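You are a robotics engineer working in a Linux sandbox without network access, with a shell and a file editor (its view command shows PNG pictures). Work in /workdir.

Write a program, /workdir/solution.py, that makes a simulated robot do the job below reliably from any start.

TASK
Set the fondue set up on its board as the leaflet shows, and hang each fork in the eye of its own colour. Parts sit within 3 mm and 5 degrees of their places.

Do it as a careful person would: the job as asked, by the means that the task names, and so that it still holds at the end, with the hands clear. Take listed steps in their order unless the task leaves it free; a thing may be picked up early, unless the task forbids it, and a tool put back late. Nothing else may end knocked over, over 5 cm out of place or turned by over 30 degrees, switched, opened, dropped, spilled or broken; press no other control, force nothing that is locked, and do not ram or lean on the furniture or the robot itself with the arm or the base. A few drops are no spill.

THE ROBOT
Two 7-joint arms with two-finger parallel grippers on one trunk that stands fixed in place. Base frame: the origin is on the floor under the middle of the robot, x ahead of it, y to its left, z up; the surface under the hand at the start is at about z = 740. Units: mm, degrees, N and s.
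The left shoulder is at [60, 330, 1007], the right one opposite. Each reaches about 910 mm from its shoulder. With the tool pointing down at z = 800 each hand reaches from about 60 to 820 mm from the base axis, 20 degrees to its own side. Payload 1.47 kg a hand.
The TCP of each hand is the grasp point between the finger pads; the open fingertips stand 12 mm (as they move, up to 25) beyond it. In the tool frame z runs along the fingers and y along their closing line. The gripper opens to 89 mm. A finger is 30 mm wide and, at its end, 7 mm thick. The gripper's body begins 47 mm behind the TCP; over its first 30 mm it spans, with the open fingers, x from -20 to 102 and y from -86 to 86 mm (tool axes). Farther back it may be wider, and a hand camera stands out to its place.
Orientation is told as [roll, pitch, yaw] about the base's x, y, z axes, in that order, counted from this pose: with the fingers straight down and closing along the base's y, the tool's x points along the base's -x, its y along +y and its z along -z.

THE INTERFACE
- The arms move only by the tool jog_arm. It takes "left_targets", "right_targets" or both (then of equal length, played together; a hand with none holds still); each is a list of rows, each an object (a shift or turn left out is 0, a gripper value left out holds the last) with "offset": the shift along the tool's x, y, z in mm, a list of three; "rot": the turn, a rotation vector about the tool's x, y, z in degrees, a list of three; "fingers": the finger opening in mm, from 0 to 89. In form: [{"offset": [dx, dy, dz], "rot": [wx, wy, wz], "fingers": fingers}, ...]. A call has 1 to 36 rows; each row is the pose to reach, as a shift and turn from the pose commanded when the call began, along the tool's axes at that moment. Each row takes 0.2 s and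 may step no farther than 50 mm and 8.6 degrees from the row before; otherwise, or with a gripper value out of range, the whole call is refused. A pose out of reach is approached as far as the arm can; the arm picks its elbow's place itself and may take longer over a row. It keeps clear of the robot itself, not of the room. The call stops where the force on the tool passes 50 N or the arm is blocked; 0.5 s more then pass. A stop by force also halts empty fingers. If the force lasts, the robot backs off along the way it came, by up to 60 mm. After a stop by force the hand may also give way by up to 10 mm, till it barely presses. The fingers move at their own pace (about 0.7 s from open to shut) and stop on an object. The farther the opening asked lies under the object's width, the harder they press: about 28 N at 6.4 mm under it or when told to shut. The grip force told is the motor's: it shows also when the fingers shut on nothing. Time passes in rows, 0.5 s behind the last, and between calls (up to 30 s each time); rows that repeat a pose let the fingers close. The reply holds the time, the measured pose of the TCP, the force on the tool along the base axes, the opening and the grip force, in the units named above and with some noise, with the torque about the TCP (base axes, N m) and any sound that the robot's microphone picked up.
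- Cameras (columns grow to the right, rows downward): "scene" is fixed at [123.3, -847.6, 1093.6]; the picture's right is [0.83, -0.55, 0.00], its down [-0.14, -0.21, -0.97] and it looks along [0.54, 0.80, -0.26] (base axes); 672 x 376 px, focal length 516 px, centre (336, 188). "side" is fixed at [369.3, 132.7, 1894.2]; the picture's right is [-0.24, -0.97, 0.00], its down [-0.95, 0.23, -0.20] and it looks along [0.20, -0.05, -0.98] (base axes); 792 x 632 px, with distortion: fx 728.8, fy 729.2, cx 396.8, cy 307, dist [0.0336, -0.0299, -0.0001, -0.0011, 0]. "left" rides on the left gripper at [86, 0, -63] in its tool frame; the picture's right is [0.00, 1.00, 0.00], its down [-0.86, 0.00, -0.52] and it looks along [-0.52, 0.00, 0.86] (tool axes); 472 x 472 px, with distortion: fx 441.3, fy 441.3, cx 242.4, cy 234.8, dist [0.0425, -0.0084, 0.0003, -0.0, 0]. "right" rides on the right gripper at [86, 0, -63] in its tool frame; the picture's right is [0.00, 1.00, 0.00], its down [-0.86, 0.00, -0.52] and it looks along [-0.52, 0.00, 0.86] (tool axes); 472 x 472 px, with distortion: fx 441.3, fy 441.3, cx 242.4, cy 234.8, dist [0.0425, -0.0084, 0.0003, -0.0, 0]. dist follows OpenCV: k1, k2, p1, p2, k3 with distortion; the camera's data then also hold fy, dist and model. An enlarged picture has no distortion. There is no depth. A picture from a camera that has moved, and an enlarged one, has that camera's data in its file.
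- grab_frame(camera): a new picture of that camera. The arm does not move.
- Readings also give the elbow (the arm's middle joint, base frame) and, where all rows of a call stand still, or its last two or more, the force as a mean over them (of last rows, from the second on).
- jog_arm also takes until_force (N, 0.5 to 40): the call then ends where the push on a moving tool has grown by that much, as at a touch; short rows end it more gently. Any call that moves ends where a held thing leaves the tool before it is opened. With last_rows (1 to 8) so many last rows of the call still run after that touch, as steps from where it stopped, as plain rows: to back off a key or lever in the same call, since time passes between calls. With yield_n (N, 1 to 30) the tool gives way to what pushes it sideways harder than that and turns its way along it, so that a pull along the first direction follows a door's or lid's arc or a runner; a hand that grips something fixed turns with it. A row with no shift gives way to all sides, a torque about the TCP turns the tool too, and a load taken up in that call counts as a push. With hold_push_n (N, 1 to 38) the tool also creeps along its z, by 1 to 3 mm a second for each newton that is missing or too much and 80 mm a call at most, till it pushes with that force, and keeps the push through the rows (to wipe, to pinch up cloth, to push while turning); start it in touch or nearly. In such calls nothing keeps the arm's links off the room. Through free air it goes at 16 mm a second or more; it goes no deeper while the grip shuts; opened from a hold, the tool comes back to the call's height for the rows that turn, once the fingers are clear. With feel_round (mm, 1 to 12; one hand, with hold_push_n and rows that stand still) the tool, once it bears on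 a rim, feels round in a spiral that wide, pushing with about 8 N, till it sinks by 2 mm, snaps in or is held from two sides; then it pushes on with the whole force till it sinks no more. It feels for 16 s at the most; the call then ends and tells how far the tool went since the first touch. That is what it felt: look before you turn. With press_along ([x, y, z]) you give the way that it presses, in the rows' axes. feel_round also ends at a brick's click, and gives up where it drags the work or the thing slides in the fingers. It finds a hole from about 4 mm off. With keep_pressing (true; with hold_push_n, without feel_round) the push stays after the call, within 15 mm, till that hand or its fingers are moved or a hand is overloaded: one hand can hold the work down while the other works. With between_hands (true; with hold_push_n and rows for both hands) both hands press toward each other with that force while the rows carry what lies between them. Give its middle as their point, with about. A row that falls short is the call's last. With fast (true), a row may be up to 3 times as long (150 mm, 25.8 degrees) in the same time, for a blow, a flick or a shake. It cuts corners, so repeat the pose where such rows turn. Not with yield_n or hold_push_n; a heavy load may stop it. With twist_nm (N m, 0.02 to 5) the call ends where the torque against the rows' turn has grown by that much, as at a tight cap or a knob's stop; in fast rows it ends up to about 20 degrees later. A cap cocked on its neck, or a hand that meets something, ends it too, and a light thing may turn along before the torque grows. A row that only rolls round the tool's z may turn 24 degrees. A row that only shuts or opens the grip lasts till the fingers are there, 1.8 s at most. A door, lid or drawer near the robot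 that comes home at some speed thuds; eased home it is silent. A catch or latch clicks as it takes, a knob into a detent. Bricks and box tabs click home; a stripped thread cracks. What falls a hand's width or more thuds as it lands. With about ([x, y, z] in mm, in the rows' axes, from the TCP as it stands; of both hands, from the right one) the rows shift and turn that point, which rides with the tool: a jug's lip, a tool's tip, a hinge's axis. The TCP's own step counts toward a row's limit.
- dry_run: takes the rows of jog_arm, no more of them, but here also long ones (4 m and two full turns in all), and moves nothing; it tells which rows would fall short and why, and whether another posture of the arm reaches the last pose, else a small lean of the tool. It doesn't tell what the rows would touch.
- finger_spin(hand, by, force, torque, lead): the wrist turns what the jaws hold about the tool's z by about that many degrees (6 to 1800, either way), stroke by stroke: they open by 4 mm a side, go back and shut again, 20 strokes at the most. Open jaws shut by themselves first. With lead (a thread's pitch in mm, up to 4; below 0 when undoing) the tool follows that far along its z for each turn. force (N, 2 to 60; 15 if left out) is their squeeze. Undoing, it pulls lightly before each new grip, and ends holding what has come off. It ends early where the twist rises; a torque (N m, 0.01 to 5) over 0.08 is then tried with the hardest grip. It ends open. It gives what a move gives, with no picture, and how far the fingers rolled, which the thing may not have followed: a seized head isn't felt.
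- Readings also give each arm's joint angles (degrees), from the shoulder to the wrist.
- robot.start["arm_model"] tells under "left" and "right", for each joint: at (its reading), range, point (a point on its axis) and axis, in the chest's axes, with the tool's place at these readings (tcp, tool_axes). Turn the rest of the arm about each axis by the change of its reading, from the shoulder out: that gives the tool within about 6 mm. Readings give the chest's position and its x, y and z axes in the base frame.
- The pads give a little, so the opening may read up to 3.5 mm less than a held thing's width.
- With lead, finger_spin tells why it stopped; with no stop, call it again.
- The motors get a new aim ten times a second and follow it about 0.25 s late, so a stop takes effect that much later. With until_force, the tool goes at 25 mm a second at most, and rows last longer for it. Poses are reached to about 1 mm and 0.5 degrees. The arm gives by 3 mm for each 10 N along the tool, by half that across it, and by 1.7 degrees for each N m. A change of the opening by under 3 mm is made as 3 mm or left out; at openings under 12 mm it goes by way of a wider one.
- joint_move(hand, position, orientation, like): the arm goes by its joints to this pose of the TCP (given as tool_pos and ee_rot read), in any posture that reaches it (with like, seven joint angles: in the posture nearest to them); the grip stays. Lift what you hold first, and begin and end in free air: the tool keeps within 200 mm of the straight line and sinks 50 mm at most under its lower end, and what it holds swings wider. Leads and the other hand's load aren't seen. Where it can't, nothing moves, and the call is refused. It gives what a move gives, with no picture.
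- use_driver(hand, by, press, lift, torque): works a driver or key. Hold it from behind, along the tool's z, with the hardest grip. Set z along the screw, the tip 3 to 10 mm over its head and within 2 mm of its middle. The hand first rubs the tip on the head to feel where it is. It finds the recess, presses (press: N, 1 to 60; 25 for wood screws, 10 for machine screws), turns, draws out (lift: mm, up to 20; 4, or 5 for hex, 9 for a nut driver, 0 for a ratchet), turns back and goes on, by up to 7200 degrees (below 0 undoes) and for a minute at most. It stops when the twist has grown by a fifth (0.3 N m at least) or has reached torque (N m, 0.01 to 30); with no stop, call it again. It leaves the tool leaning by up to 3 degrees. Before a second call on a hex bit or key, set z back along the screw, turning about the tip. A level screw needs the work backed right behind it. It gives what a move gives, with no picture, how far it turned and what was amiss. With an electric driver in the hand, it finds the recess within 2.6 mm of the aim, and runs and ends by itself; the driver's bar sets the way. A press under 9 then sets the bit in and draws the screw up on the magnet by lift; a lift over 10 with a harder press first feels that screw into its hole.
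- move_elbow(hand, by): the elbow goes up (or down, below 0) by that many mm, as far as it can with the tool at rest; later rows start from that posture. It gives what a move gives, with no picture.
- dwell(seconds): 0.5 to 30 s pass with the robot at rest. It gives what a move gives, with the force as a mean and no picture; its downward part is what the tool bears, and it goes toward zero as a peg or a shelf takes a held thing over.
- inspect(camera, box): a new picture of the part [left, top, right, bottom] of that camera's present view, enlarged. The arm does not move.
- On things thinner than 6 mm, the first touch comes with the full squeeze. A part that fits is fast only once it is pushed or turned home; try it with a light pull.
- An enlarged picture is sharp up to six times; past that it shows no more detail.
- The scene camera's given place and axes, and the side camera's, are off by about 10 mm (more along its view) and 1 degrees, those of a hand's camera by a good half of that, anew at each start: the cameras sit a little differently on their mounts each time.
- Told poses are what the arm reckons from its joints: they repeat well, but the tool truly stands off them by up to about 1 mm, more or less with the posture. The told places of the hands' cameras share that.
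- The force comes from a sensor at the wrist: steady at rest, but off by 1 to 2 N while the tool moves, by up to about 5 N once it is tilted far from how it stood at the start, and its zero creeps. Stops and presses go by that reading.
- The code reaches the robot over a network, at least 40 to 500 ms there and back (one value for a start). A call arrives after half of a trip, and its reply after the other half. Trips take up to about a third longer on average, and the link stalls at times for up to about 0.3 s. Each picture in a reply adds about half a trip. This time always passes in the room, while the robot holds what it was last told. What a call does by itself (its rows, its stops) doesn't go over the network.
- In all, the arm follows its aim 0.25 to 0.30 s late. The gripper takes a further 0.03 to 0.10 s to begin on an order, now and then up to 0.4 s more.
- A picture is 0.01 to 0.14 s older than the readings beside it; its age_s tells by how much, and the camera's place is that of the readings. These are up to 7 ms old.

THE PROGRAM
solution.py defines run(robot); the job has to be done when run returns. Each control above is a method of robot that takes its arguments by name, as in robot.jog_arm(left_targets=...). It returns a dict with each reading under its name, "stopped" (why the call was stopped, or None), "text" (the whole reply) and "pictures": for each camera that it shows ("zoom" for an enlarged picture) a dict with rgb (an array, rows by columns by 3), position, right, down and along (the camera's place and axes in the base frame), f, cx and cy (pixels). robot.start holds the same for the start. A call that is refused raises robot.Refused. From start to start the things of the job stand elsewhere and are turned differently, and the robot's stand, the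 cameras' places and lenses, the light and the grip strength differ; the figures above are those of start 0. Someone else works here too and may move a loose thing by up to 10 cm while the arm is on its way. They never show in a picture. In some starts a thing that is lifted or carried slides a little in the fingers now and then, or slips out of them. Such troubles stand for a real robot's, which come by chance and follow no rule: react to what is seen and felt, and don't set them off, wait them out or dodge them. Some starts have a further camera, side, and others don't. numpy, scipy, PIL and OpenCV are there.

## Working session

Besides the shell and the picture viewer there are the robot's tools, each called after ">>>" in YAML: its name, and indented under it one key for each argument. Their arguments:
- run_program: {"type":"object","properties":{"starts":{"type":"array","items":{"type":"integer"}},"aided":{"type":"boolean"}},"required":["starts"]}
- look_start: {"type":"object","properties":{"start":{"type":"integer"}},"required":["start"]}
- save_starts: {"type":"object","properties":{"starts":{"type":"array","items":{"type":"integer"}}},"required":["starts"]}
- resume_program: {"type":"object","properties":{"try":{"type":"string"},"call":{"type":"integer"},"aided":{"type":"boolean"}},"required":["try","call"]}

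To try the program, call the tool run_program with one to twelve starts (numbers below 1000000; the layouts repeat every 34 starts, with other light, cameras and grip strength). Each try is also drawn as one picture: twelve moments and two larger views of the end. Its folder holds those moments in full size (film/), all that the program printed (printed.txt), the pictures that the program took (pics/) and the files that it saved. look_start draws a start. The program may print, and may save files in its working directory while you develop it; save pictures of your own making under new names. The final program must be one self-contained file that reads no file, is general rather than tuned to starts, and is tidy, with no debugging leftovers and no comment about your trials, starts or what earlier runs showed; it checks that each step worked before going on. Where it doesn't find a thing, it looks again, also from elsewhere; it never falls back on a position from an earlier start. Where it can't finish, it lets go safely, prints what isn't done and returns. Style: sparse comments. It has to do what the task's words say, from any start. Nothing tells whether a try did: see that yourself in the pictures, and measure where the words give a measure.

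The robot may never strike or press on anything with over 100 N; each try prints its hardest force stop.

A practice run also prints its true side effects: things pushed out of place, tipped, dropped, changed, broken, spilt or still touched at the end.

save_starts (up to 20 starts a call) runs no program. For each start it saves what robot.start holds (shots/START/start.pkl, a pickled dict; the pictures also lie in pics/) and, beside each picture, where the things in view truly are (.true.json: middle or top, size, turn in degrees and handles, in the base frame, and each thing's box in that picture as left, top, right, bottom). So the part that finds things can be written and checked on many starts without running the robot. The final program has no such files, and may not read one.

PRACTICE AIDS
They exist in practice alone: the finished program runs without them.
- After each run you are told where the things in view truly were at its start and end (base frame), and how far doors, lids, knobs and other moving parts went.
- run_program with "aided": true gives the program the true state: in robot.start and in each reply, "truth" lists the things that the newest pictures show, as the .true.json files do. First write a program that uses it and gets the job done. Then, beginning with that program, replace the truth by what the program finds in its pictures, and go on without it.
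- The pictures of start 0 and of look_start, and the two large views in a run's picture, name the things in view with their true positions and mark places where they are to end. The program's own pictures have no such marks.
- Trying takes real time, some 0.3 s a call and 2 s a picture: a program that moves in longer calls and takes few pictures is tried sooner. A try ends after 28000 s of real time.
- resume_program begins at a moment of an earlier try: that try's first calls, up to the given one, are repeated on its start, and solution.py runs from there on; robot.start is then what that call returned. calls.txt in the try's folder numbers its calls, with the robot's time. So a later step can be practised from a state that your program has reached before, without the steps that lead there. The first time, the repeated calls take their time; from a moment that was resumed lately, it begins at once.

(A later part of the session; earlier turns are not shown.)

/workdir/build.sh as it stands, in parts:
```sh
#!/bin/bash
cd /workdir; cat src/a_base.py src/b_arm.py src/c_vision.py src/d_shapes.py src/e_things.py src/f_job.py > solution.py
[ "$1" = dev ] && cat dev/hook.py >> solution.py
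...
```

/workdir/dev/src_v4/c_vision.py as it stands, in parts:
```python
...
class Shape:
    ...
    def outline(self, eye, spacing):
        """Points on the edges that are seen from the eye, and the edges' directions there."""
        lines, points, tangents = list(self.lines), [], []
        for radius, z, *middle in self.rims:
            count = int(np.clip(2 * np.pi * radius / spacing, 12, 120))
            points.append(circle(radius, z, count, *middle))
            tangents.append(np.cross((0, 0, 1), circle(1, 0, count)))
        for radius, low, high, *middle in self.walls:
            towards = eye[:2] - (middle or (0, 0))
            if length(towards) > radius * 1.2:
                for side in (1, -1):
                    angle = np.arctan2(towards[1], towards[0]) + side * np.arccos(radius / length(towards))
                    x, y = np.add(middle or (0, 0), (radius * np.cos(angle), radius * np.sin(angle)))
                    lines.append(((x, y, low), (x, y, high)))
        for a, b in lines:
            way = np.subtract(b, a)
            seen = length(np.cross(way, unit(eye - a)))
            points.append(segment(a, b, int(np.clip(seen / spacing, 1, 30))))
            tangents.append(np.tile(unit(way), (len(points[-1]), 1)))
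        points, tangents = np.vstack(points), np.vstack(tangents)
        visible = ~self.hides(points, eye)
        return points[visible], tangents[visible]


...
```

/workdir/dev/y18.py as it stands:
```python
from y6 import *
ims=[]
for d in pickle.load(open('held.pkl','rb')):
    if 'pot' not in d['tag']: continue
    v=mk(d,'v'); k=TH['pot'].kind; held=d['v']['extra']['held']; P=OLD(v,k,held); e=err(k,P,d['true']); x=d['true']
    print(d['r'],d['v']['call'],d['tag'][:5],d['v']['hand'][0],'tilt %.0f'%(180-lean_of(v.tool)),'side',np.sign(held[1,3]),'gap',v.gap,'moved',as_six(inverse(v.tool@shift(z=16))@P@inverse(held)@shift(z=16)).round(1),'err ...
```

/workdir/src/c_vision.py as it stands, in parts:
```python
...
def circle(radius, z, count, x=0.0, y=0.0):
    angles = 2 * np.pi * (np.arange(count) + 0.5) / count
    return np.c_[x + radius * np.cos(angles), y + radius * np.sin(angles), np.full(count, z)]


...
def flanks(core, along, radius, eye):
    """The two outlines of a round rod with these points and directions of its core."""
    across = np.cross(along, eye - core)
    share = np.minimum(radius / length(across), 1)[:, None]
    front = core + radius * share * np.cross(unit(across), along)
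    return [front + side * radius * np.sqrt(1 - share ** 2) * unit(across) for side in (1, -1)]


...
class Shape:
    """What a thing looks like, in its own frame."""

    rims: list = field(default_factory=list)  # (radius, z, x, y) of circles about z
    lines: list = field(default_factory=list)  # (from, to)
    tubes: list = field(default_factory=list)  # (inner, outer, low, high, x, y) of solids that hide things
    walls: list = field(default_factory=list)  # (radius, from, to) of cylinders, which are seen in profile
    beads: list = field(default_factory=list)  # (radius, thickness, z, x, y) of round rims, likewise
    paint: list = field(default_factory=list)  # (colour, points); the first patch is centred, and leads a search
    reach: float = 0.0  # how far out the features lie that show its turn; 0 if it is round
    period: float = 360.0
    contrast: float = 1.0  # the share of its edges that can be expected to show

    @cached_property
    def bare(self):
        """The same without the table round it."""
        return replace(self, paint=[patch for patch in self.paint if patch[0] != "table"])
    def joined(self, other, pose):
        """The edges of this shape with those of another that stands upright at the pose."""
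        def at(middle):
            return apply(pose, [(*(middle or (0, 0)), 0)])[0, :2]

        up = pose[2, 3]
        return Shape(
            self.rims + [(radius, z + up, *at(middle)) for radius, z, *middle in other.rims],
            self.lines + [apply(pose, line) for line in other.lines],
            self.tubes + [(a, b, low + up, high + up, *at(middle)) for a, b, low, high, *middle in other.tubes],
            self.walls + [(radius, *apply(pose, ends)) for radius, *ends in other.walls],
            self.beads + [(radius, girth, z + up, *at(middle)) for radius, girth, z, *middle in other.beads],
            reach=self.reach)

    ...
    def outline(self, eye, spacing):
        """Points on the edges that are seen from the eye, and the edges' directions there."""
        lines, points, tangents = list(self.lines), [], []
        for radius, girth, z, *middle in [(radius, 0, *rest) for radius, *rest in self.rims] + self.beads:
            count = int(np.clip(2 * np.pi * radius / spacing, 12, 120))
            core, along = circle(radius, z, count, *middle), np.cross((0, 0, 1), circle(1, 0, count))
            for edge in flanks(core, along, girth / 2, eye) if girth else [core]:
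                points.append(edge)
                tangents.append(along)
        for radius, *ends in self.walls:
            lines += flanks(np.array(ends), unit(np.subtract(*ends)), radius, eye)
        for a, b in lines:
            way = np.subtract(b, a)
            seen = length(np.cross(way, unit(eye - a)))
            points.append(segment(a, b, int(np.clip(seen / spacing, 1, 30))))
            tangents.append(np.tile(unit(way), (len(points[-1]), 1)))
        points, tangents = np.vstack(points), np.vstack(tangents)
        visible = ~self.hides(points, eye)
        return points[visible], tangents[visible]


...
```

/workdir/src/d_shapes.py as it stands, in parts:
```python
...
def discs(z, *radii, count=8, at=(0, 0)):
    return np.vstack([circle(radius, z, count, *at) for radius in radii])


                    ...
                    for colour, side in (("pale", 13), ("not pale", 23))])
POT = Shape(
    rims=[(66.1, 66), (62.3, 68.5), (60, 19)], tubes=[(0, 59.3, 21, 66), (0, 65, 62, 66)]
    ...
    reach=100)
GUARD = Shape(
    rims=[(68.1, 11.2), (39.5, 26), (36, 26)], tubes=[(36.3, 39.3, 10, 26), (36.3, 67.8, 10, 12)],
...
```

```bash
cd /workdir && python - <<'E'
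import re
p='src/c_vision.py'; s=open(p).read()
s=s.replace("    beads: list = field(default_factory=list)  # (radius, thickness, z, x, y) of round rims, likewise\n","")
s=s.replace("            self.beads + [(radius, girth, z + up, *at(middle)) for radius, girth, z, *middle in other.beads],\n","")
s=s.replace('''        for radius, girth, z, *middle in [(radius, 0, *rest) for radius, *rest in self.rims] + self.beads:
            count = int(np.clip(2 * np.pi * radius / spacing, 12, 120))
            core, along = circle(radius, z, count, *middle), np.cross((0, 0, 1), circle(1, 0, count))
            for edge in flanks(core, along, girth / 2, eye) if girth else [core]:
                points.append(edge)
                tangents.append(along)
''','''        for radius, z, *middle in self.rims:
            count = int(np.clip(2 * np.pi * radius / spacing, 12, 120))
            points.append(circle(radius, z, count, *middle))
            tangents.append(np.cross((0, 0, 1), circle(1, 0, count)))
''')
open(p,'w').write(s)
p='src/d_shapes.py'; s=open(p).read()
old=s[s.index("POT = Shape("):s.index("GUARD = Shape(")]
new='''HANDLE = np.linspace((10.25, 70, 0, 50.2), (11.55, 124, 0, 56.8), 10)  # (radius, x, y, z) along the pot's handle
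POT = Shape(
    rims=[(66.1, 66), (61.7, 65.5), (60, 19.5)],
    tubes=[(0, 59.3, 21, 65.5), (61.9, 65, 62, 66)] + [(0, r - 1.5, z - 6, z + 8, x, 0) for r, x, _, z in HANDLE[:-1]],
    walls=[((a[0] + b[0]) / 2, a[1:], b[1:]) for a, b in zip(HANDLE[::3], HANDLE[3::3])],
    paint=[("not table", discs(66, 25, 56)), ("table", discs(40, 88, count=12)),
           ("red", np.vstack([HANDLE[1:-1, 1:] + (0, y, 4) for y in (4, -4)]))],
    reach=100)
'''
s=s.replace(old,new); open(p,'w').write(s)
E
cd dev && OMP_NUM_THREADS=1 timeout 550 python y19.py 2>&1 | tail -50
```

```text
016_start54 327 l rest rel [ 0.5  -1.24] -0.9 free [ 0.44  0.39 -0.53  0.73  0.36 -0.03] e0.91 0.3s
016_start55 342 l rest rel [-0.1  -0.89] 2.1 free [ 0.03 -0.12  0.19 -0.11  0.2  -0.04] e0.90 0.2s
016_start55 345 l rest rel [-0.58 -0.64] 1.8 free [ 0.47  0.01 -0.26  0.47  0.27 -0.92] e0.88 0.3s
017_start56 242 l rest rel [-2.8   1.09] -1.7 free [-0.36 -0.4  -0.96  1.01  0.49 -0.31] e0.92 0.3s
017_start56 246 l rest rel [-2.04  0.81] -0.9 free [ 0.33 -0.19 -0.62  0.69  0.27 -0.01] e0.88 0.2s
017_start57 282 l rest rel [-1.18 -0.66] 1.5 free [-0.09 -0.23 -0.22  0.27  0.25 -0.09] e0.93 0.3s
017_start57 285 l rest rel [-0.71 -0.96] 1.7 free [ 0.47  0.28 -1.04  1.16  0.2   0.01] e0.93 0.3s
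017_start59 242 l rest rel [-1.57 -0.56] -1.2 free [ 0.02 -0.51 -0.13  0.35  0.53 -0.05] e0.92 0.3s
017_start59 245 l rest rel [-0.83 -0.95] -1.2 free [ 0.68  0.07 -0.36  0.67  0.4  -0.06] e0.92 0.3s
017_start60 249 l rest rel [-1.26 -0.54] -0.7 free [ 0.12  0.05  0.54 -0.46  0.32  2.52] e0.90 0.3s
017_start60 253 l rest rel [-1.15 -0.06] -0.8 free [ 0.31  0.15  0.65 -0.37  0.59 -0.14] e0.90 0.3s
017_start60 275 l rest rel [-1.97 -1.14] 0.6 free [-0.1  -0.37  0.39 -0.2   0.54 -0.04] e0.92 0.3s
017_start60 279 l rest rel [-1.56 -0.8 ] 0.5 free [ 0.3  -0.26  0.22 -0.07  0.47 -0.05] e0.90 0.3s
017_start61 262 l rest rel [-0.   -0.32] -0.9 free [ 0.28 -0.29 -0.16  0.33  0.33  2.07] e0.89 0.3s
017_start61 277 l rest rel [-0.79  0.16] -1.1 free [ 1.07  0.36 -0.87  1.33  0.51 -0.1 ] e0.91 0.3s
018_start62 240 l rest rel [ 0.79 -0.32] -0.7 free [ 0.17  0.21  0.53 -0.54  0.39  0.19] e0.90 0.3s
018_start62 244 l rest rel [0.17 0.4 ] -0.5 free [ 0.5   0.3  -0.33  0.57  0.4  -0.04] e0.89 0.3s
018_start64 324 l rest rel [-0.15 -0.09] 0.9 free [ 0.06 -0.64 -0.65  0.87  0.38 -0.04] e0.90 0.3s
018_start64 327 l rest rel [-1.16  0.55] 0.3 free [ 0.68  0.01 -0.01  0.38  0.6  -0.02] e0.91 0.3s
018_start65 263 l rest rel [-0.88 -1.5 ] 0.2 free [ 0.26  0.11 -0.12  0.12  0.34  0.17] e0.92 0.3s
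018_start65 267 l rest rel [-0.48 -1.29] 0.5 free [ 0.26  0.48  0.2   0.06  0.65 -0.07] e0.92 0.3s
018_start66 269 l rest rel [0.17 1.41] 0.7 free [ 0.13 -0.33 -0.73  0.81  0.03  0.03] e0.91 0.3s
018_start66 272 l rest rel [0.28 1.35] 0.9 free [ 0.74  0.58 -0.97  1.27  0.51 -0.03] e0.91 0.3s
021_start58 283 l rest rel [-0.38 -0.07] -0.3 free [ 0.03 -0.07  0.28 -0.2   0.26  0.06] e0.91 0.3s
021_start58 286 l rest rel [-1.09 -0.41] -0.6 free [ 0.35  0.27 -0.05  0.25  0.37 -0.05] e0.90 0.3s
023_start67 242 l rest rel [0.21 0.29] 2.3 free [ 0.    0.06  0.24 -0.23  0.09  2.07] e0.90 0.3s
023_start67 246 l rest rel [-0.98  0.54] 1.3 free [ 0.43  0.55 -0.29  0.56  0.57 -0.06] e0.91 0.3s
023_start68 287 l rest rel [-1.47 -0.51] 1.8 free [-0.41 -0.54 -0.75  0.79  0.61 -0.29] e0.91 0.3s
023_start68 291 l rest rel [-0.05 -0.55] 1.4 free [ 0.48 -0.19  0.09  0.15  0.51 -0.08] e0.90 0.3s
023_start69 278 l rest rel [-0.83  1.77] 0.6 free [ 0.16 -0.17  0.21 -0.06  0.33  0.08] e0.92 0.3s
023_start69 281 l rest rel [-1.11  1.15] 0.6 free [ 0.73  0.46 -0.42  0.81  0.53 -0.06] e0.91 0.3s
023_start70 247 l rest rel [-0.46 -2.69] 1.1 free [ 0.1  -0.02  0.42 -0.34  0.33  0.1 ] e0.92 0.3s
023_start70 251 l rest rel [-0.56 -2.24] 1.7 free [ 0.64  0.43 -0.64  0.92  0.44 -0.03] e0.90 0.3s
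023_start71 265 l rest rel [ 0.81 -1.67] 2.1 free [-0.17  0.07  0.19 -0.23  0.14 -0.05] e0.89 0.3s
023_start71 269 l rest rel [ 1.7  -1.58] 2.1 free [ 0.61  0.36  0.14  0.24  0.66 -0.07] e0.89 0.3s
023_start72 269 l rest rel [-0.07  2.06] -0.1 free [ 0.26 -0.31 -0.81  0.9   0.07  0.02] e0.91 0.3s
023_start72 272 l rest rel [-1.22  0.93] -0.8 free [ 0.2   0.08 -0.42  0.47  0.06 -0.01] e0.92 0.3s
024_start73 270 l rest rel [-0.62  0.56] 2.2 free [ 0.22 -0.67 -0.82  1.06  0.25  0.02] e0.90 0.3s
024_start73 273 l rest rel [-0.32  0.4 ] 2.5 free [ 0.85  0.27 -0.97  1.3   0.27 -0.04] e0.91 0.3s
024_start73 295 l rest rel [-0.41 -0.01] 1.3 free [ 0.26 -0.61 -0.82  1.05  0.19  0.04] e0.91 0.3s
024_start73 298 l rest rel [-0.09 -0.27] 1.7 free [ 0.98  0.34 -1.14  1.51  0.3  -0.03] e0.91 0.3s
024_start74 239 l rest rel [ 0.4  -0.84] 0.3 free [-0.02  0.05 -0.12  0.08  0.13  2.06] e0.90 0.3s
024_start74 242 l rest rel [ 0.   -0.94] -0.3 free [ 0.    0.34  0.8  -0.61  0.59  0.03] e0.92 0.3s
024_start75 326 l rest rel [-0.55 -2.57] 2.1 free [-0.16 -0.68 -0.1   0.35  0.73 -0.21] e0.92 0.3s
024_start75 330 l rest rel [-0.79 -2.01] 1.5 free [ 0.45 -0.24 -0.21  0.38  0.49  0.01] e0.90 0.3s
024_start77 249 l rest rel [ 0.78 -0.21] 2.0 free [ 0.19 -0.61 -0.4   0.66  0.47  1.85] e0.92 0.3s
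024_start77 253 l rest rel [ 0.26 -0.54] 1.7 free [ 0.29 -0.1   0.07  0.07  0.39 -0.03] e0.92 0.3s
024_start78 265 l rest rel [-1.51 -1.18] 1.4 free [ 0.12 -0.24 -0.06  0.19  0.23  0.03] e0.92 0.3s
024_start78 283 l rest rel [-1.27 -0.77] 1.7 free [ 0.69  0.21 -0.43  0.75  0.4  -0.04] e0.91 0.3s
[ 0.28 -0.03 -0.23  0.41  0.37  0.19] [0.32 0.34 0.49 0.53 0.17 0.7 ]
```

```bash
cd /workdir/dev && cat y6.py; OMP_NUM_THREADS=1 timeout 550 python y18.py 2>&1 | tail -70
```

```text
from w19 import *
def OLD(view,kind,held): return Job.measure_held(None,view,kind,held)
def NEW(view,kind,held):
    shape, pads = kind.shape.bare, view.tool @ shift(z=16)
    span, spread = (0, 0, 2, 4, 0, 6), np.array([0.5, 1, 1, 2.5, 1.2, 3])
    seat=lambda p:track(view, shape, p, span, spread, pads, lever=50).pose
    slide=lambda p:track(view, shape, p, (13, 0, 13, 0, 14, 0), np.maximum(spread, (3, 0, 3, 0, 3, 0)), pads, lever=50).pose
    firm=seat(view.tool@held); C=[slide(firm),seat(slide(view.tool@held))]; C.append(slide(C[-1]))
    slid=max(C,key=lambda p:view.evidence(shape,p))
    doubt = 0.07 * len(view.outline(shape, firm)[0])
    return slid if view.evidence(shape, slid) > view.evidence(shape, firm) + doubt else firm
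def err(k,P,x):
    if not x: return np.zeros(4)
    C=[apply(P@turn('z',a),[(0,9.7,4)])[0] for a in (0,120,240)] if k.shape is RING else [apply(P,[(30,0,34.5)])[0]]
    return np.r_[min((x['centre']-c for c in C),key=length),x['tilt']-lean_of(P)]
if __name__=='__main__':
  FF=[eval(a) for a in sys.argv[1:]]; E={}; ims=[]
  for d in pickle.load(open('held.pkl','rb')):
    if not d['tag'].startswith('sight'): continue
    v=mk(d,'v'); k=TH[d['tag'].split()[1]].kind; held=d['v']['extra']['held']; R=[]
    for F in FF:
        P=F(v,k,held); R.append((P,err(k,P,d['true']),judge(v,k.shape,P).edges)); E.setdefault((d['tag'],F.__name__),[]).append(R[-1][1])
    if any(length(e[:3])>3 or abs(e[3])>2.5 or s<.4 for _,e,s in R):
        print(d['r'],d['v']['call'],d['tag'],'true tilt',d['true']['tilt'],*['\n     %s err %s e%.2f'%(as_six(inverse(v.tool@shift(z=16))@P@inverse(held)@shift(z=16)).round(1),e.round(1),s) for P,e,s in R],flush=True)
  for k,e in E.items(): print(k,len(e),np.sqrt(np.mean(np.square(e),0)))
014_start46 235 sight l tilt 9 side -1.0 gap 7.6 moved [-0.  -0.1  0.2  1.3 -0.3 -1.6] err [ 0.2 -2.2  0.2] tilt 1/1.3 yaw 1.4 e0.78
014_start46 237 hover l tilt 8 side -1.0 gap 7.6 moved [ 0.   0.1 -0.2 -0.2  0.   0.1] err [ 0.1 -3.2  0.6] tilt 0/0.2 yaw 3.1 e0.79
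014_start47 277 sight l tilt 18 side 1.0 gap 8.1 moved [0.1 0.2 1.1 1.3 0.8 2. ] err [ 1.5 -1.3  2.9] tilt 3/2.1 yaw -2.2 e0.59
014_start47 279 hover l tilt 15 side 1.0 gap 8.1 moved [ 0.  -0.  -0.5  0.2  0.1 -0.1] err [ 2.3 -1.9  1.3] tilt 0/0.3 yaw -5.3 e0.61
014_start48 246 sight l tilt 31 side 1.0 gap 8.8 moved [-2.7 -0.   0.2 -5.   0.4  4.6] err [ 0.   0.  -1.3] tilt 3/2.7 yaw -0.5 e0.61
014_start48 248 hover l tilt 29 side 1.0 gap 8.8 moved [-0.  -0.1  0.8 -0.1 -0.6  0.4] err [-0.9 -1.2 -4.7] tilt 1/0.8 yaw -5.4 e0.64
014_start48 273 sight l tilt 18 side 1.0 gap 7.5 moved [-0.  -0.3 -0.  -0.6 -0.2  2.7] err [ 0.3 -0.4 -0.9] tilt 1/0.3 yaw -0.7 e0.62
014_start48 275 hover l tilt 17 side 1.0 gap 7.5 moved [ 0.   0.3 -0.5  1.  -0.2 -0. ] err [ 0.1 -1.6 -0.2] tilt 0/0.7 yaw -3.0 e0.67
014_start49 227 sight l tilt 18 side 1.0 gap 7.8 moved [-0.   0.2 -1.1 -2.9  0.3  3.2] err [0.3 0.4 1.2] tilt 3/2.2 yaw 0.9 e0.67
014_start49 229 hover l tilt 17 side 1.0 gap 7.8 moved [ 0.1 -0.   0.6  0.8  1.1  1.6] err [ 0.3 -0.4 -0.2] tilt 2/1.8 yaw -0.6 e0.68
014_start51 228 sight l tilt 10 side 1.0 gap 7.7 moved [-0.   0.3  0.7 -1.3 -0.1  1.5] err [-0.2  0.9  0.8] tilt 1/1.3 yaw -1.8 e0.74
014_start51 230 hover l tilt 8 side 1.0 gap 7.7 moved [-0.  -0.1 -0.6  0.   0.1 -0.4] err [-0.5  2.4  0.5] tilt 0/0.1 yaw -3.8 e0.78
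016_start52 356 sight l tilt 18 side 1.0 gap 8.3 moved [-0.1 -0.3  1.2 -0.9 -0.2  1.3] err [ 0.1 -0.2 -0.8] tilt 1/0.5 yaw -1.7 e0.56
016_start52 358 hover l tilt 17 side 1.0 gap 8.3 moved [ 0.  -0.  -1.3  0.4  0.1 -0.4] err [ 0.9 -0.  -0.3] tilt 0/0.2 yaw -1.6 e0.63
016_start53 341 sight l tilt 18 side 1.0 gap 8.6 moved [ 0.  -0.1  0.2 -1.6 -0.1  3.2] err [ 0.1  1.5 -0.5] tilt 2/0.9 yaw 1.1 e0.64
016_start53 343 hover l tilt 16 side 1.0 gap 8.6 moved [ 0.   0.2 -0.6  0.9 -0.  -0. ] err [ 0.3  1.9 -1.6] tilt 0/0.8 yaw 2.0 e0.72
016_start54 302 sight l tilt 18 side -1.0 gap 9.2 moved [-0.   0.   0.7 -1.3 -0.2 -4. ] err [-1.3  0.7  0.5] tilt 3/2.2 yaw 1.6 e0.78
016_start54 304 hover l tilt 20 side -1.0 gap 9.2 moved [ 0.   0.3 -0.1 -0.2  0.  -0.4] err [ 1.   0.7 -1.2] tilt 1/0.4 yaw -0.1 e0.82
016_start55 332 sight l tilt 18 side 1.0 gap 7.5 moved [ 0.   0.2 -0.2 -3.2  0.5  3.5] err [0.2 0.6 0.5] tilt 3/2.9 yaw 1.3 e0.62
016_start55 334 hover l tilt 16 side 1.0 gap 7.5 moved [ 0.   0.2 -0.5  0.8  0.5  0.2] err [ 0.4  1.  -0.6] tilt 0/0.8 yaw 2.7 e0.63
017_start56 232 sight l tilt 31 side -1.0 gap 9.1 moved [-3.4 -0.6  8.   1.5 -6.1 -5.9] err [  6.3   0.7 -11.1] tilt 2/5.3 yaw 0.8 e0.54
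017_start56 234 hover l tilt 36 side -1.0 gap 9.1 moved [ 0.  -0.3 -0.1 -0.5  0.1 -1.1] err [  7.6   0.3 -10.4] tilt 6/1.0 yaw -0.1 e0.58
017_start57 272 sight l tilt 17 side 1.0 gap 8.3 moved [-0.   0.1  1.1 -1.4 -0.2  3. ] err [ 0.5  0.4 -1.8] tilt 1/0.6 yaw 1.6 e0.53
017_start57 274 hover l tilt 17 side 1.0 gap 8.3 moved [ 0.   0.3 -0.6  0.9  0.1 -0. ] err [ 1.   1.  -1.5] tilt 0/0.6 yaw 2.0 e0.64
017_start59 232 sight l tilt 18 side -1.0 gap 7.6 moved [-0.  -0.1  1.7 -1.1 -0.2 -4.7] err [ 2.7 -0.9 -3.1] tilt 1/2.4 yaw -1.5 e0.58
017_start59 234 hover l tilt 18 side -1.0 gap 7.6 moved [ 0.   0.3 -0.6 -0.   0.3  0.1] err [ 1.9 -1.4 -2.1] tilt 1/0.3 yaw -1.7 e0.70
017_start60 239 sight l tilt 18 side -1.0 gap 8.4 moved [ 0.   0.  -1.   1.4  0.3 -1.5] err [-0.3  0.3  0.6] tilt 1/1.1 yaw -0.4 e0.63
017_start60 241 hover l tilt 16 side -1.0 gap 8.4 moved [-0.   0.1  0.  -0.2  0.1 -0.1] err [0.3 0.3 0.5] tilt 0/0.1 yaw 0.1 e0.68
017_start60 265 sight l tilt 18 side 1.0 gap 7.2 moved [ 0.   0.2 -1.6 -2.2  0.2  3.1] err [ 1.3 -0.1 -2.2] tilt 3/1.4 yaw -0.4 e0.61
017_start60 267 hover l tilt 15 side 1.0 gap 7.2 moved [ 0.   0.1 -0.6  0.5 -0.2 -0.5] err [ 1.6  0.5 -3.3] tilt 1/0.5 yaw 0.6 e0.67
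017_start61 252 sight l tilt 10 side 1.0 gap 7.2 moved [-0.   0.3  1.8 -1.3 -0.4  2.4] err [ 1.1  0.3 -1.4] tilt 2/1.4 yaw 0.0 e0.69
017_start61 254 hover l tilt 8 side 1.0 gap 7.2 moved [0.2 0.  1.  0.5 0.2 0.9] err [ 0.8  0.6 -0.5] tilt 0/0.8 yaw 0.2 e0.71
018_start62 230 sight l tilt 10 side -1.0 gap 7.2 moved [ 0.3 -0.   2.8  1.4 -3.6  0. ] err [-1.7  0.9  2.3] tilt 4/4.0 yaw 0.5 e0.71
018_start62 232 hover l tilt 10 side -1.0 gap 7.2 moved [ 0.   0.  -0.1 -0.   0.2  0.1] err [0.2 1.  0.4] tilt 1/0.4 yaw 0.1 e0.76
018_start64 314 sight l tilt 18 side 1.0 gap 8.4 moved [-0.  -0.1  1.2 -0.6 -0.3  4. ] err [ 1.9  0.6 -1.6] tilt 0/0.7 yaw 0.6 e0.69
018_start64 316 hover l tilt 17 side 1.0 gap 8.4 moved [ 0.   0.  -0.1  0.6 -0.1  0.1] err [ 1.6  0.1 -2. ] tilt 0/0.7 yaw 0.5 e0.72
018_start65 252 sight l tilt 9 side -1.0 gap 7.0 moved [ 0.  -0.6 -2.2  2.  -0.1 -0.9] err [-0.5  0.1  3.7] tilt 1/2.0 yaw 1.0 e0.73
018_start65 254 hover l tilt 7 side -1.0 gap 7.4 moved [ 0.  -0.2 -2.1 -0.8  0.   0.5] err [-1.2  0.   3.7] tilt 2/0.5 yaw 1.2 e0.67
018_start66 259 sight l tilt 17 side 1.0 gap 8.0 moved [-0.  -0.1  1.4 -4.1 -0.3  4.5] err [ 1.7 -0.5  0.7] tilt 2/2.6 yaw 0.5 e0.70
018_start66 261 hover l tilt 16 side 1.0 gap 8.0 moved [ 0.  -0.  -0.2  0.2  0.   0. ] err [ 2.1 -0.3  0.4] tilt 0/0.2 yaw 0.4 e0.74
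021_start58 273 sight l tilt 18 side -1.0 gap 7.4 moved [ 0.  -0.4 -0.4  3.2  0.3 -2.7] err [-0.2 -0.1  1.7] tilt 3/2.6 yaw -0.1 e0.68
021_start58 275 hover l tilt 16 side -1.0 gap 7.4 moved [-1.4 -0.6  2.5 -1.1  0.2 -0.1] err [ 0.7  0.2 -1.5] tilt 1/1.1 yaw 0.6 e0.67
023_start67 231 sight l tilt 17 side -1.0 gap 6.8 moved [ 0.   0.  -0.1  2.3  0.9 -1.9] err [ 0.5  0.2 -0.3] tilt 2/2.1 yaw 1.9 e0.57
023_start67 233 hover l tilt 15 side -1.0 gap 6.8 moved [ 0.  -0.3 -0.3 -0.9 -0.3  0. ] err [ 0.5  0.3 -0.5] tilt 0/1.1 yaw 2.2 e0.71
023_start68 277 sight l tilt 18 side 1.0 gap 8.5 moved [-0.  -0.3  1.9 -1.6 -0.2  2.5] err [ 0.  -0.7 -2.2] tilt 1/0.9 yaw 0.4 e0.60
023_start68 279 hover l tilt 17 side 1.0 gap 8.5 moved [-0.  -0.  -0.5  0.8 -0.3 -0. ] err [ 0.7 -0.3 -2.2] tilt 0/0.8 yaw -0.4 e0.67
023_start69 268 sight l tilt 17 side -1.0 gap 7.2 moved [-0.4 -0.2  1.7  2.3 -0.4 -2.4] err [ 0.5  0.1 -1.6] tilt 2/1.6 yaw 0.9 e0.75
023_start69 270 hover l tilt 16 side -1.0 gap 7.2 moved [-0.  -0.3  0.9 -0.6 -0.2 -0.3] err [-0.2  0.1 -1.4] tilt 0/0.5 yaw 0.6 e0.77
023_start70 237 sight l tilt 31 side 1.0 gap 8.9 moved [-0.  -0.1  0.  -2.7 -0.2  6.1] err [ 1.9 -0.2 -0.2] tilt 3/1.1 yaw -0.1 e0.44
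023_start70 239 hover l tilt 29 side 1.0 gap 8.9 moved [ 0.  -0.2 -0.1 -0.2 -0.   0. ] err [ 3.9 -0.5 -5.3] tilt 1/0.2 yaw 0.2 e0.61
023_start71 254 sight l tilt 10 side -1.0 gap 7.6 moved [-0.  -0.2 -0.3  1.3 -0.3 -2. ] err [ 0.5 -0.6  0.6] tilt 1/1.3 yaw 2.5 e0.78
023_start71 256 hover l tilt 8 side -1.0 gap 8.0 moved [ 0.   0.2 -0.8 -0.1  0.1  0.4] err [ 0.5 -0.9  0.5] tilt 0/0.2 yaw 2.4 e0.75
023_start72 259 sight l tilt 10 side 1.0 gap 7.2 moved [ 0.  -0.4  1.9 -1.2  0.3 -1. ] err [ 1.1  0.9 -1. ] tilt 1/1.2 yaw 0.2 e0.75
023_start72 261 hover l tilt 8 side 1.0 gap 7.2 moved [ 0.  -0.1 -0.2  0.1  0.2 -0.1] err [ 1.5  1.2 -1. ] tilt 0/0.1 yaw 0.1 e0.79
024_start73 259 sight l tilt 18 side 1.0 gap 7.6 moved [-0.  -0.1 -1.7 -3.5  0.4  3.6] err [1.  0.8 2.3] tilt 2/2.8 yaw 2.5 e0.63
024_start73 261 hover l tilt 16 side 1.0 gap 7.6 moved [-0.   0.   0.1  0.3 -0.1 -0. ] err [0.1 0.6 2.7] tilt 0/0.2 yaw 1.4 e0.74
024_start73 285 sight l tilt 18 side 1.0 gap 7.6 moved [ 0.   0.4 -1.4 -2.8  0.1  3.1] err [0.4 0.8 1.5] tilt 3/1.9 yaw 1.0 e0.64
024_start73 287 hover l tilt 16 side 1.0 gap 7.6 moved [ 0.   0.3 -0.6  1.  -0.1  0. ] err [ 0.3 -0.2  0.8] tilt 0/0.9 yaw 1.0 e0.64
024_start74 229 sight l tilt 17 side 1.0 gap 8.7 moved [ 0.  -0.2 -1.4  1.   0.4  3. ] err [-0.9  0.7  1. ] tilt 1/2.0 yaw -0.5 e0.73
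024_start74 231 hover l tilt 18 side 1.0 gap 8.7 moved [ 0.  -0.1 -1.7  0.8  0.2 -0.6] err [-0.6  0.6  0.6] tilt 0/0.8 yaw -0.2 e0.67
024_start75 256 sight l tilt 18 side 1.0 gap 8.0 moved [ 0.   0.3 -0.9 -2.  -0.3  2.8] err [-0.  -3.4  7.3] tilt 5/1.3 yaw 1.7 e0.66
024_start75 258 hover l tilt 17 side 1.0 gap 8.0 moved [ 0.   0.3 -0.1 -0.4  0.  -0.2] err [ 0.5 -3.9  8.3] tilt 6/0.3 yaw 2.5 e0.57
024_start75 264 hover l tilt 16 side 1.0 gap 8.0 moved [ 0.   0.2  0.4 -0.1  0.5  0.2] err [ 2.7 -2.3  8. ] tilt 6/0.3 yaw 3.8 e0.56
024_start75 270 hover l tilt 16 side 1.0 gap 7.6 moved [0.  0.2 0.4 0.1 0.2 0.3] err [ 3.8 -1.3  9. ] tilt 7/0.6 yaw 4.5 e0.50
024_start75 316 sight l tilt 17 side 1.0 gap 7.6 moved [-0.  -0.4 -0.4  0.5 -0.5  2.9] err [-0.3 -0.5  0.7] tilt 1/1.4 yaw -0.1 e0.59
024_start75 318 hover l tilt 17 side 1.0 gap 7.6 moved [ 0.   0.  -0.1  0.3  0.1  0. ] err [ 1.6  0.5 -2.1] tilt 0/0.2 yaw 1.4 e0.64
024_start77 239 sight l tilt 18 side -1.0 gap 8.0 moved [-0.  -0.   0.7  3.5 -0.6 -2.5] err [ 1.2 -0.7  1.2] tilt 3/2.7 yaw 2.7 e0.64
024_start77 241 hover l tilt 16 side -1.0 gap 8.0 moved [-0.  -0.1 -0.6 -0.4 -0.2  0.5] err [ 1.6 -0.8  0.2] tilt 1/0.5 yaw 2.8 e0.62
024_start78 255 sight l tilt 18 side 1.0 gap 8.1 moved [ 0.   0.2 -0.5 -0.2  0.3  4.6] err [ 0.5 -0.8  5. ] tilt 4/1.4 yaw 2.2 e0.51
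024_start78 257 hover l tilt 17 side 1.0 gap 8.1 moved [ 0.   0.1 -0.9  0.3 -0.  -0.5] err [ 1.2  0.5 -3.2] tilt 0/0.6 yaw 0.3 e0.65
```

```bash
cd /workdir/dev && cat t7.py | head -50; cat w1.py w19.py | head -60; ls ../shots | head -50; ls ../runs/024_start76
```

```text
from vt import *
from kin1 import layout
from w1 import tname
import pickle
class Rb: pass
def make(i):
    r=Rb(); r.start=pickle.load(open(f'/workdir/shots/{i}/start.pkl','rb')); J=Job(r); D=layout(i); J.board=tpose(D['fondue board'][0]); J.things=fondue_set(J.board); J.surveyed=True
    # leaflet from the fixed cameras
    vs=[]
    for c in ('side','scene'):
        if c in r.start['pictures']:
            h=FH('x'); h.gap=89; p=r.start['pictures'][c]; R=np.transpose([p[k] for k in('right','down','along')]); h.pose=frame(p['position'],Rotation.from_matrix(R).as_matrix())@inverse(CAMERA)
            v=View(p,h); v.maps[h.mount.tobytes()]=np.full((400,400),1e4,np.float32); u=v.project(apply(J.board,[(x,y,0) for x in range(-350,200,20) for y in(-130,-150,-170,-200)])); m=np.median(sample(v.rgb,u),0); h.balance=np.float32(np.array([.86,1,.72])*m[1]/m); vs.append(v)
    J.find_leaflet(vs[:1])
    F={c:tpose(D[c+' fondue fork'][0]) for c in EYES if c+' fondue fork' in D}; F['purple']=between(F['red'],F['green'],[.5])[0]
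    legs=[tpose(t) for t in D['stove leg']]
    J.surveyed=False
    J.brink=BR.get(i,282)
    for t in J.things:
        t.looks=t.kind.rests[0][1]
        t.pose=F[t.name.split()[0]] if 'fork' in t.name else legs.pop() if 'leg' in t.name else tpose(D[tname(t.name)][0])
        if 'ring' in t.name: t.holder=[prism(t.pose,TABLE+12,half=(58,19))]
        else: J.note(t,t.pose,t.looks,[])
    J.surveyed=True
    return J
BR={}
if __name__=='__main__':
  for i in eval(sys.argv[1]):
    J=make(i); out=[]; t0=time.time()
    for t in J.things:
        k=t.kind; n=t.name.split()[0 if k.hangs else -1][:3]
        p=J.plan_direct(t)
        if p is None:
            try:
                p=J.plan_stopover(t); t.pose=p.choice[2]; n+='(STOP %s%.0f)'%(p.hand.name[0],p.margin); p=J.plan_direct(t)
            except Setback: n+='(NOSTOP)'
        if lies(t.pose):
            q=p and J.plan_stand(p.hand,t,p.choice[0])
            out.append(n+(':NONE' if p is None else ':%s%.0f,%.0f'%(p.hand.name[0],p.margin,q.margin)))
        else:
            out.append(n+(':NONE' if p is None else ':%s%.0f/%.0f'%(p.hand.name[0],180-lean_of(p.choice[0].pose),p.margin)))
        t.pose=None; t.sits=t.place
    print(i,' '.join(out),'%.0fs'%(time.time()-t0),flush=True)
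# survey test on logs of the real program
from vt import *
import glob
TN={'snuffer':'burner snuffer','pot':'fondue pot'}
def tname(n): return TN.get(n,'stove leg' if 'leg' in n else n.replace(' fork',' fondue fork'))
def job(V,brink=None):
    J=Job.__new__(Job); J.surveyed=False; J.parked=set(); J.hands=list({v.hand.name:v.hand for v in V}.values()); return J
if __name__=='__main__':
  for r in sorted(glob.glob(sys.argv[1])):
    if not os.path.exists(r+'/log.pkl'): continue
    V=logged(r,'survey')[:8]; e=logged(r,'look')[0].l['extra']; J=job(V); J.board=e['board']; J.leaflet=e['leaflet']; J.things=fondue_set(J.board)
    J.hands[0].brink=best_painted(V[:4], TABLE_EDGE, np.array([shift(x, 0, TABLE) for x in range(200, 480, 4)]))[0][0, 3]
    t0=time.time(); J.identify(V); out=[]
    for t in J.things:
        T=[T for v in V for T in tr(v,tname(t.name))]
        if t.pose is None: out.append(t.name+' MISSING'); continue
        if T:
            U=min(T,key=lambda U:offset(U,t.pose)); a=wrap(apart(t.pose,U)[1],t.kind.shape.period) if t.kind.shape.reach else 0
            out.append('%s %.2f'%(t.name.split()[-1 if 'fork' not in t.name else 0],agreement(V,t.looks,t.pose))+(' D%.1f'%offset(U,t.pose) if offset(U,t.pose)>3 else '')+(' A%.0f'%a if abs(a)>3 else ''))
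    print(r[-11:],'%.0fs'%(time.time()-t0),' '.join(out),flush=True)
  import resource; print(resource.getrusage(0).ru_maxrss/1000)
from w1 import *
TH={t.name.replace(' ','_'):t for t in fondue_set(np.eye(4))}
def mk(d,key):
    l=d[key]; h=FH(l['hand']); r=l['read']; h.gap=r[h.name+'_finger_gap']; h.pose=frame(r[h.name+'_tool_pos']); h.mount=d['mount']; h.balance=d['balance']
    return View(l['pic'],h)
def A(view,close,kind,held):
    pads, spread = view.tool @ shift(z=16), (3, 1, 3, 0.4, 1, 0.4)
    pose = track(view, FORK_END, view.tool @ held, (13, 0, 13, 0, 0, 0), spread, pads).pose
    pose = track(close, FORK_END, pose, (8, 0.5, 7, 0, 0, 0), spread, pads).pose
    pose = max(leanings(close, kind, pose), key=lambda pose: close.evidence(FORK_BODY, pose, (), 0.35, 0.1))
    return refine([close], kind.shape, pose, spread, frame(kind.axis(pose, 2)[1], view.tool[:3, :3]))
def B(view,close,kind,held):
    pads, spread = view.tool @ shift(z=16), (3, 1, 3, 0.4, 1, 0.4)
    pose = track(view, FORK_END, view.tool @ held, (13, 0, 13, 0, 0, 0), spread, pads).pose
    pose = track(close, FORK_END, pose, (1, 0.5, 1, 0, 0, 0), spread, pads).pose
    pose = max(leanings(close, kind, pose), key=lambda pose: close.evidence(FORK_BODY, pose, (), 0.35, 0.1))
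    ray=unit(kind.axis(pose,2)[1]-close.camera[:3,3]); out=[]
    for d in range(-9,10,3):
        p=shift(*d*ray)@pose; end=frame(kind.axis(p, 2)[1], view.tool[:3, :3])
        p=max(swings(end,p,np.outer(np.arange(-3,3.1,.5),(0,0,0,0,1,0))),key=lambda pose: close.evidence(FORK_BODY, pose, (), 0.35, 0.1))
        out.append(refine([close], kind.shape, p, spread, end))
    return max(out,key=lambda p:close.evidence(kind.shape,p))
def firm_or(F):
    def f(view,close,kind,held):
        slid=F(view,close,kind,held); shape=kind.shape; pads=view.tool@shift(z=16)
        firm=track(close, shape, view.tool @ held, (2, 1.5, 2, 0, 0, 0), np.array([1, 1, 1, 0.4, 1.2, 0.4]), pads, lever=50).pose
        doubt = 0.07 * len(close.outline(shape, firm)[0])
        return slid if close.evidence(shape, slid) > close.evidence(shape, firm) + doubt else firm
    return f
def REAL(view,close,kind,held):
    view.hand.look=lambda b:close
    return Job.measure_fork(Job.__new__(Job),view,kind,held)[1]
if __name__=='__main__':
  F=eval(sys.argv[1]); E=[]; t0=time.time()
  for d in pickle.load(open(sys.argv[2],'rb')):
    v,z=mk(d,'v'),mk(d,'z'); k=TH[d['tag'].split()[1]].kind; held=d['v']['extra']['held']
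    try: P=F(v,z,k,held)
    except Setback as e: print(d['r'],d['v']['call'],d['tag'],e); continue
    mv=as_six(inverse(held)@inverse(v.tool)@P); x=d['true']
0
1
10
11
12
13
14
15
16
17
18
19
2
20
21
22
23
24
25
26
27
28
29
3
30
31
32
33
4
5
6
7
8
9
calls.txt
film
film.png
log.pkl
out.txt
pics
printed.txt
solution.py
```

```bash
cd /workdir && sed -n 1,200p runs/024_start76/out.txt | cut -c1-200 | grep -n -A60 "stove ring" | head -120
```

```text
69:[230 402s] stove ring right tilt 0 margin 24
70-[234 408s]   confirm 0.69/0.88 err[ 1.  -0.5  0. ]
71-[236 410s]   confirm 0.53/0.85 err[ 0.4 -0.7  0. ]
72-[239 416s]   picked gap 13.9 force 27.2
73-[240 419s]    [stopped] left the tool moved [ 55. -72. 153.] gap 0.0
74-[240 419s]   SETBACK look stove_ring in transfer: slip 
75:[254 441s]   examine stove ring 3 [397. 121. 758.] e0.73 p0.92 lean 7 err[-0.2  0.2 -1.5] 
76:[254 441s]   found stove ring loose rel [-158.4 -214.9  -82.5] lean 7.0 yaw 52.6 err[-0.2  0.2 -1.5] 
77:[254 441s] stove ring left tilt 7 margin 30
78-[260 450s]   confirm 0.65/0.78 err[ 0.1  0.2 -1.5]
79-[262 453s]   confirm 0.47/0.75 err[-0.6 -0.2 -1.5]
80-[264 457s]   SETBACK look stove_ring in pick: the fingers met something 11 mm short of it 
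81:[276 477s]   examine stove ring 4 [397. 119. 746.] e0.75 p0.94 lean 7 err[-0.2  0.1 -1.9] 
82:[276 477s]   found stove ring loose rel [-158.3 -214.9  -82.9] lean 6.9 yaw 52.5 err[-0.2  0.1 -1.9] 
83:[276 477s] stove ring right tilt 7 margin 30
84-[284 496s]   confirm 0.65/0.80 err[ 0.5  0.1 -1.9]
85-[286 498s]   confirm 0.52/0.79 err[ 0.3 -0.1 -1.9]
86-[288 502s]   SETBACK look stove_ring in pick: the fingers met something 12 mm short of it 
87:[301 524s]   examine stove ring 3 [397. 122. 758.] e0.71 p0.96 lean 7 err[ 1.1  0.3 -1.5] 
88:[301 524s]   found stove ring loose rel [-159.6 -213.7  -82.5] lean 7.3 yaw 52.2 err[ 1.1  0.3 -1.5] 
89:[301 524s] stove ring right tilt 7 margin 30
90-[305 533s]   confirm 0.65/0.82 err[ 1.3 -0.  -1.5]
91-[307 535s]   confirm 0.53/0.82 err[ 1.   0.3 -1.5]
92-[309 540s]   SETBACK look stove_ring in pick: the fingers met something 11 mm short of it 
93:[322 562s]   examine stove ring 4 [397. 122. 758.] e0.71 p0.96 lean 7 err[ 1.1  0.5 -1.4] 
94:[322 562s]   found stove ring loose rel [-159.8 -213.7  -82.4] lean 7.4 yaw 52.1 err[ 1.1  0.5 -1.4] 
95:[322 562s] stove ring left tilt 7 margin 30
96-[328 574s]   confirm 0.66/0.81 err[ 0.9  0.4 -1.4]
97-[330 577s]   confirm 0.50/0.81 err[ 0.3  0.2 -1.4]
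98-[332 581s]   SETBACK look stove_ring in pick: the fingers met something 11 mm short of it 
99:[344 602s]   examine stove ring 4 [396. 121. 746.] e0.74 p0.94 lean 7 err[ 0.6  0.4 -1.9] 
100:[344 602s]   found stove ring loose rel [-159.7 -214.2  -82.9] lean 7.0 yaw 52.0 err[ 0.6  0.4 -1.9] 
101:[344 602s] stove ring left tilt 7 margin 28
102-[349 611s]   confirm 0.66/0.75 err[ 0.6  0.1 -1.9]
103-[351 613s]   confirm 0.47/0.84 err[ 0.2  0.3 -1.9]
104-[353 618s]   SETBACK look stove_ring in pick: the fingers met something 12 mm short of it 
105:[365 638s]   examine stove ring 4 [397. 121. 746.] e0.74 p0.94 lean 7 err[ 0.5  0.4 -1.9] 
106:[365 638s]   found stove ring loose rel [-159.7 -214.3  -82.9] lean 7.0 yaw 52.0 err[ 0.5  0.4 -1.9] 
107:[365 638s] stove ring right tilt 7 margin 30
108-[373 655s]   confirm 0.67/0.81 err[ 1.3  0.1 -1.9]
109-[375 657s]   confirm 0.52/0.84 err[ 1.   0.4 -1.9]
110-[377 661s]   SETBACK look stove_ring in pick: the fingers met something 12 mm short of it 
111:[390 683s]   examine stove ring 3 [398. 123. 758.] e0.73 p0.95 lean 7 err[ 1.2  0.5 -1.3] 
112:[390 683s]   found stove ring loose rel [-159.8 -213.6  -82.3] lean 7.3 yaw 52.1 err[ 1.2  0.5 -1.3] 
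113:[390 683s] stove ring right tilt 7 margin 30
114-[394 690s]   confirm 0.68/0.99 err[ 1.   0.6 -1.3]
115-[396 692s]   confirm 0.61/0.97 err[ 1.1  0.2 -1.3]
116-[398 697s]   SETBACK look stove_ring in pick: the fingers met something 11 mm short of it 
117:[411 721s]   examine stove ring 5 [398. 123. 758.] e0.72 p0.95 lean 7 err[ 0.5  0.  -1.4] 
118:[411 721s]   found stove ring loose rel [-160.3 -213.3  -82.4] lean 7.3 yaw 51.8 err[ 0.5  0.  -1.4] 
119:[411 721s] stove ring left tilt 16 margin 30
120-[420 738s]   confirm 0.58/0.78 err[ 0.  -0.3 -1.4]
121-[422 740s]   confirm 0.44/0.84 err[-0.4 -0.2 -1.4]
122-[424 745s]   SETBACK look stove_ring in pick: the fingers met something 9 mm short of it 
123:[436 766s]   examine stove ring 4 [397. 121. 746.] e0.77 p0.94 lean 7 err[-0.1 -0.3 -1.8] 
124:[436 766s]   found stove ring loose rel [-160.  -213.9  -82.8] lean 7.1 yaw 51.7 err[-0.1 -0.3 -1.8] 
125:[436 766s] stove ring left tilt 18 margin 28
126-[441 775s]   confirm 0.56/0.81 err[-0.1 -0.3 -1.8]
127-[443 778s]   confirm 0.41/0.76 err[-0.5 -0.1 -1.8]
128-[445 782s]   SETBACK look stove_ring in pick: the fingers met something 8 mm short of it 
129:[457 803s]   examine stove ring 4 [396. 121. 746.] e0.74 p0.94 lean 7 err[ 0.1 -0.  -2. ] 
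130:[457 803s]   found stove ring loose rel [-160.3 -213.7  -83. ] lean 7.0 yaw 51.7 err[ 0.1 -0.  -2. ] 
131:[457 803s] stove ring right tilt 17 margin 30
132-[465 821s]   confirm 0.62/0.81 err[ 0.7 -0.2 -2. ]
133-[467 823s]   confirm 0.41/0.84 err[ 0.2 -0.  -2. ]
134-[469 827s]   SETBACK look stove_ring in pick: the fingers met something 8 mm short of it 
135:[482 849s]   examine stove ring 3 [399. 125. 758.] e0.72 p0.96 lean 7 err[ 0.5 -0.2 -0.5] 
136:[482 849s]   found stove ring loose rel [-162.4 -211.5  -82.5] lean 7.2 yaw 49.9 err[ 0.5 -0.2 -0.5] 
137:[482 849s] stove ring right tilt 7 margin 30
138-[486 857s]   confirm 0.66/0.98 err[ 0.8  0.2 -0.5]
139-[488 859s]   confirm 0.59/0.96 err[ 0.5 -0.1 -0.5]
140-[490 863s]   SETBACK look stove_ring in pick: the fingers met something 11 mm short of it 
141:[503 887s]   examine stove ring 3 [400. 126. 758.] e0.73 p0.95 lean 7 err[ 1.   0.6 -1.3] 
142:[503 887s]   found stove ring loose rel [-163.1 -211.1  -82.3] lean 7.3 yaw 49.6 err[ 1.   0.6 -1.3] 
143:[503 887s] stove ring left tilt 18 margin 30
144-[510 900s]   confirm 0.53/0.94 err[ 0.5  0.5 -1.3]
145-[512 902s]   SETBACK look stove_ring in confirm: it is not as it was 0.38/0.85
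146:[524 922s]   examine stove ring 4 [399. 124. 746.] e0.75 p0.95 lean 7 err[ 0.4  0.3 -1.9] 
147:[524 922s]   found stove ring loose rel [-162.8 -211.7  -82.9] lean 7.0 yaw 49.6 err[ 0.4  0.3 -1.9] 
148:[524 922s] stove ring left tilt 7 margin 30
149-[529 932s]   confirm 0.65/0.99 err[ 0.   0.9 -1.9]
150-[531 934s]   confirm 0.67/0.94 err[ 0.3  0.6 -1.9]
151-[533 939s]   SETBACK look stove_ring in pick: the fingers met something 11 mm short of it 
```

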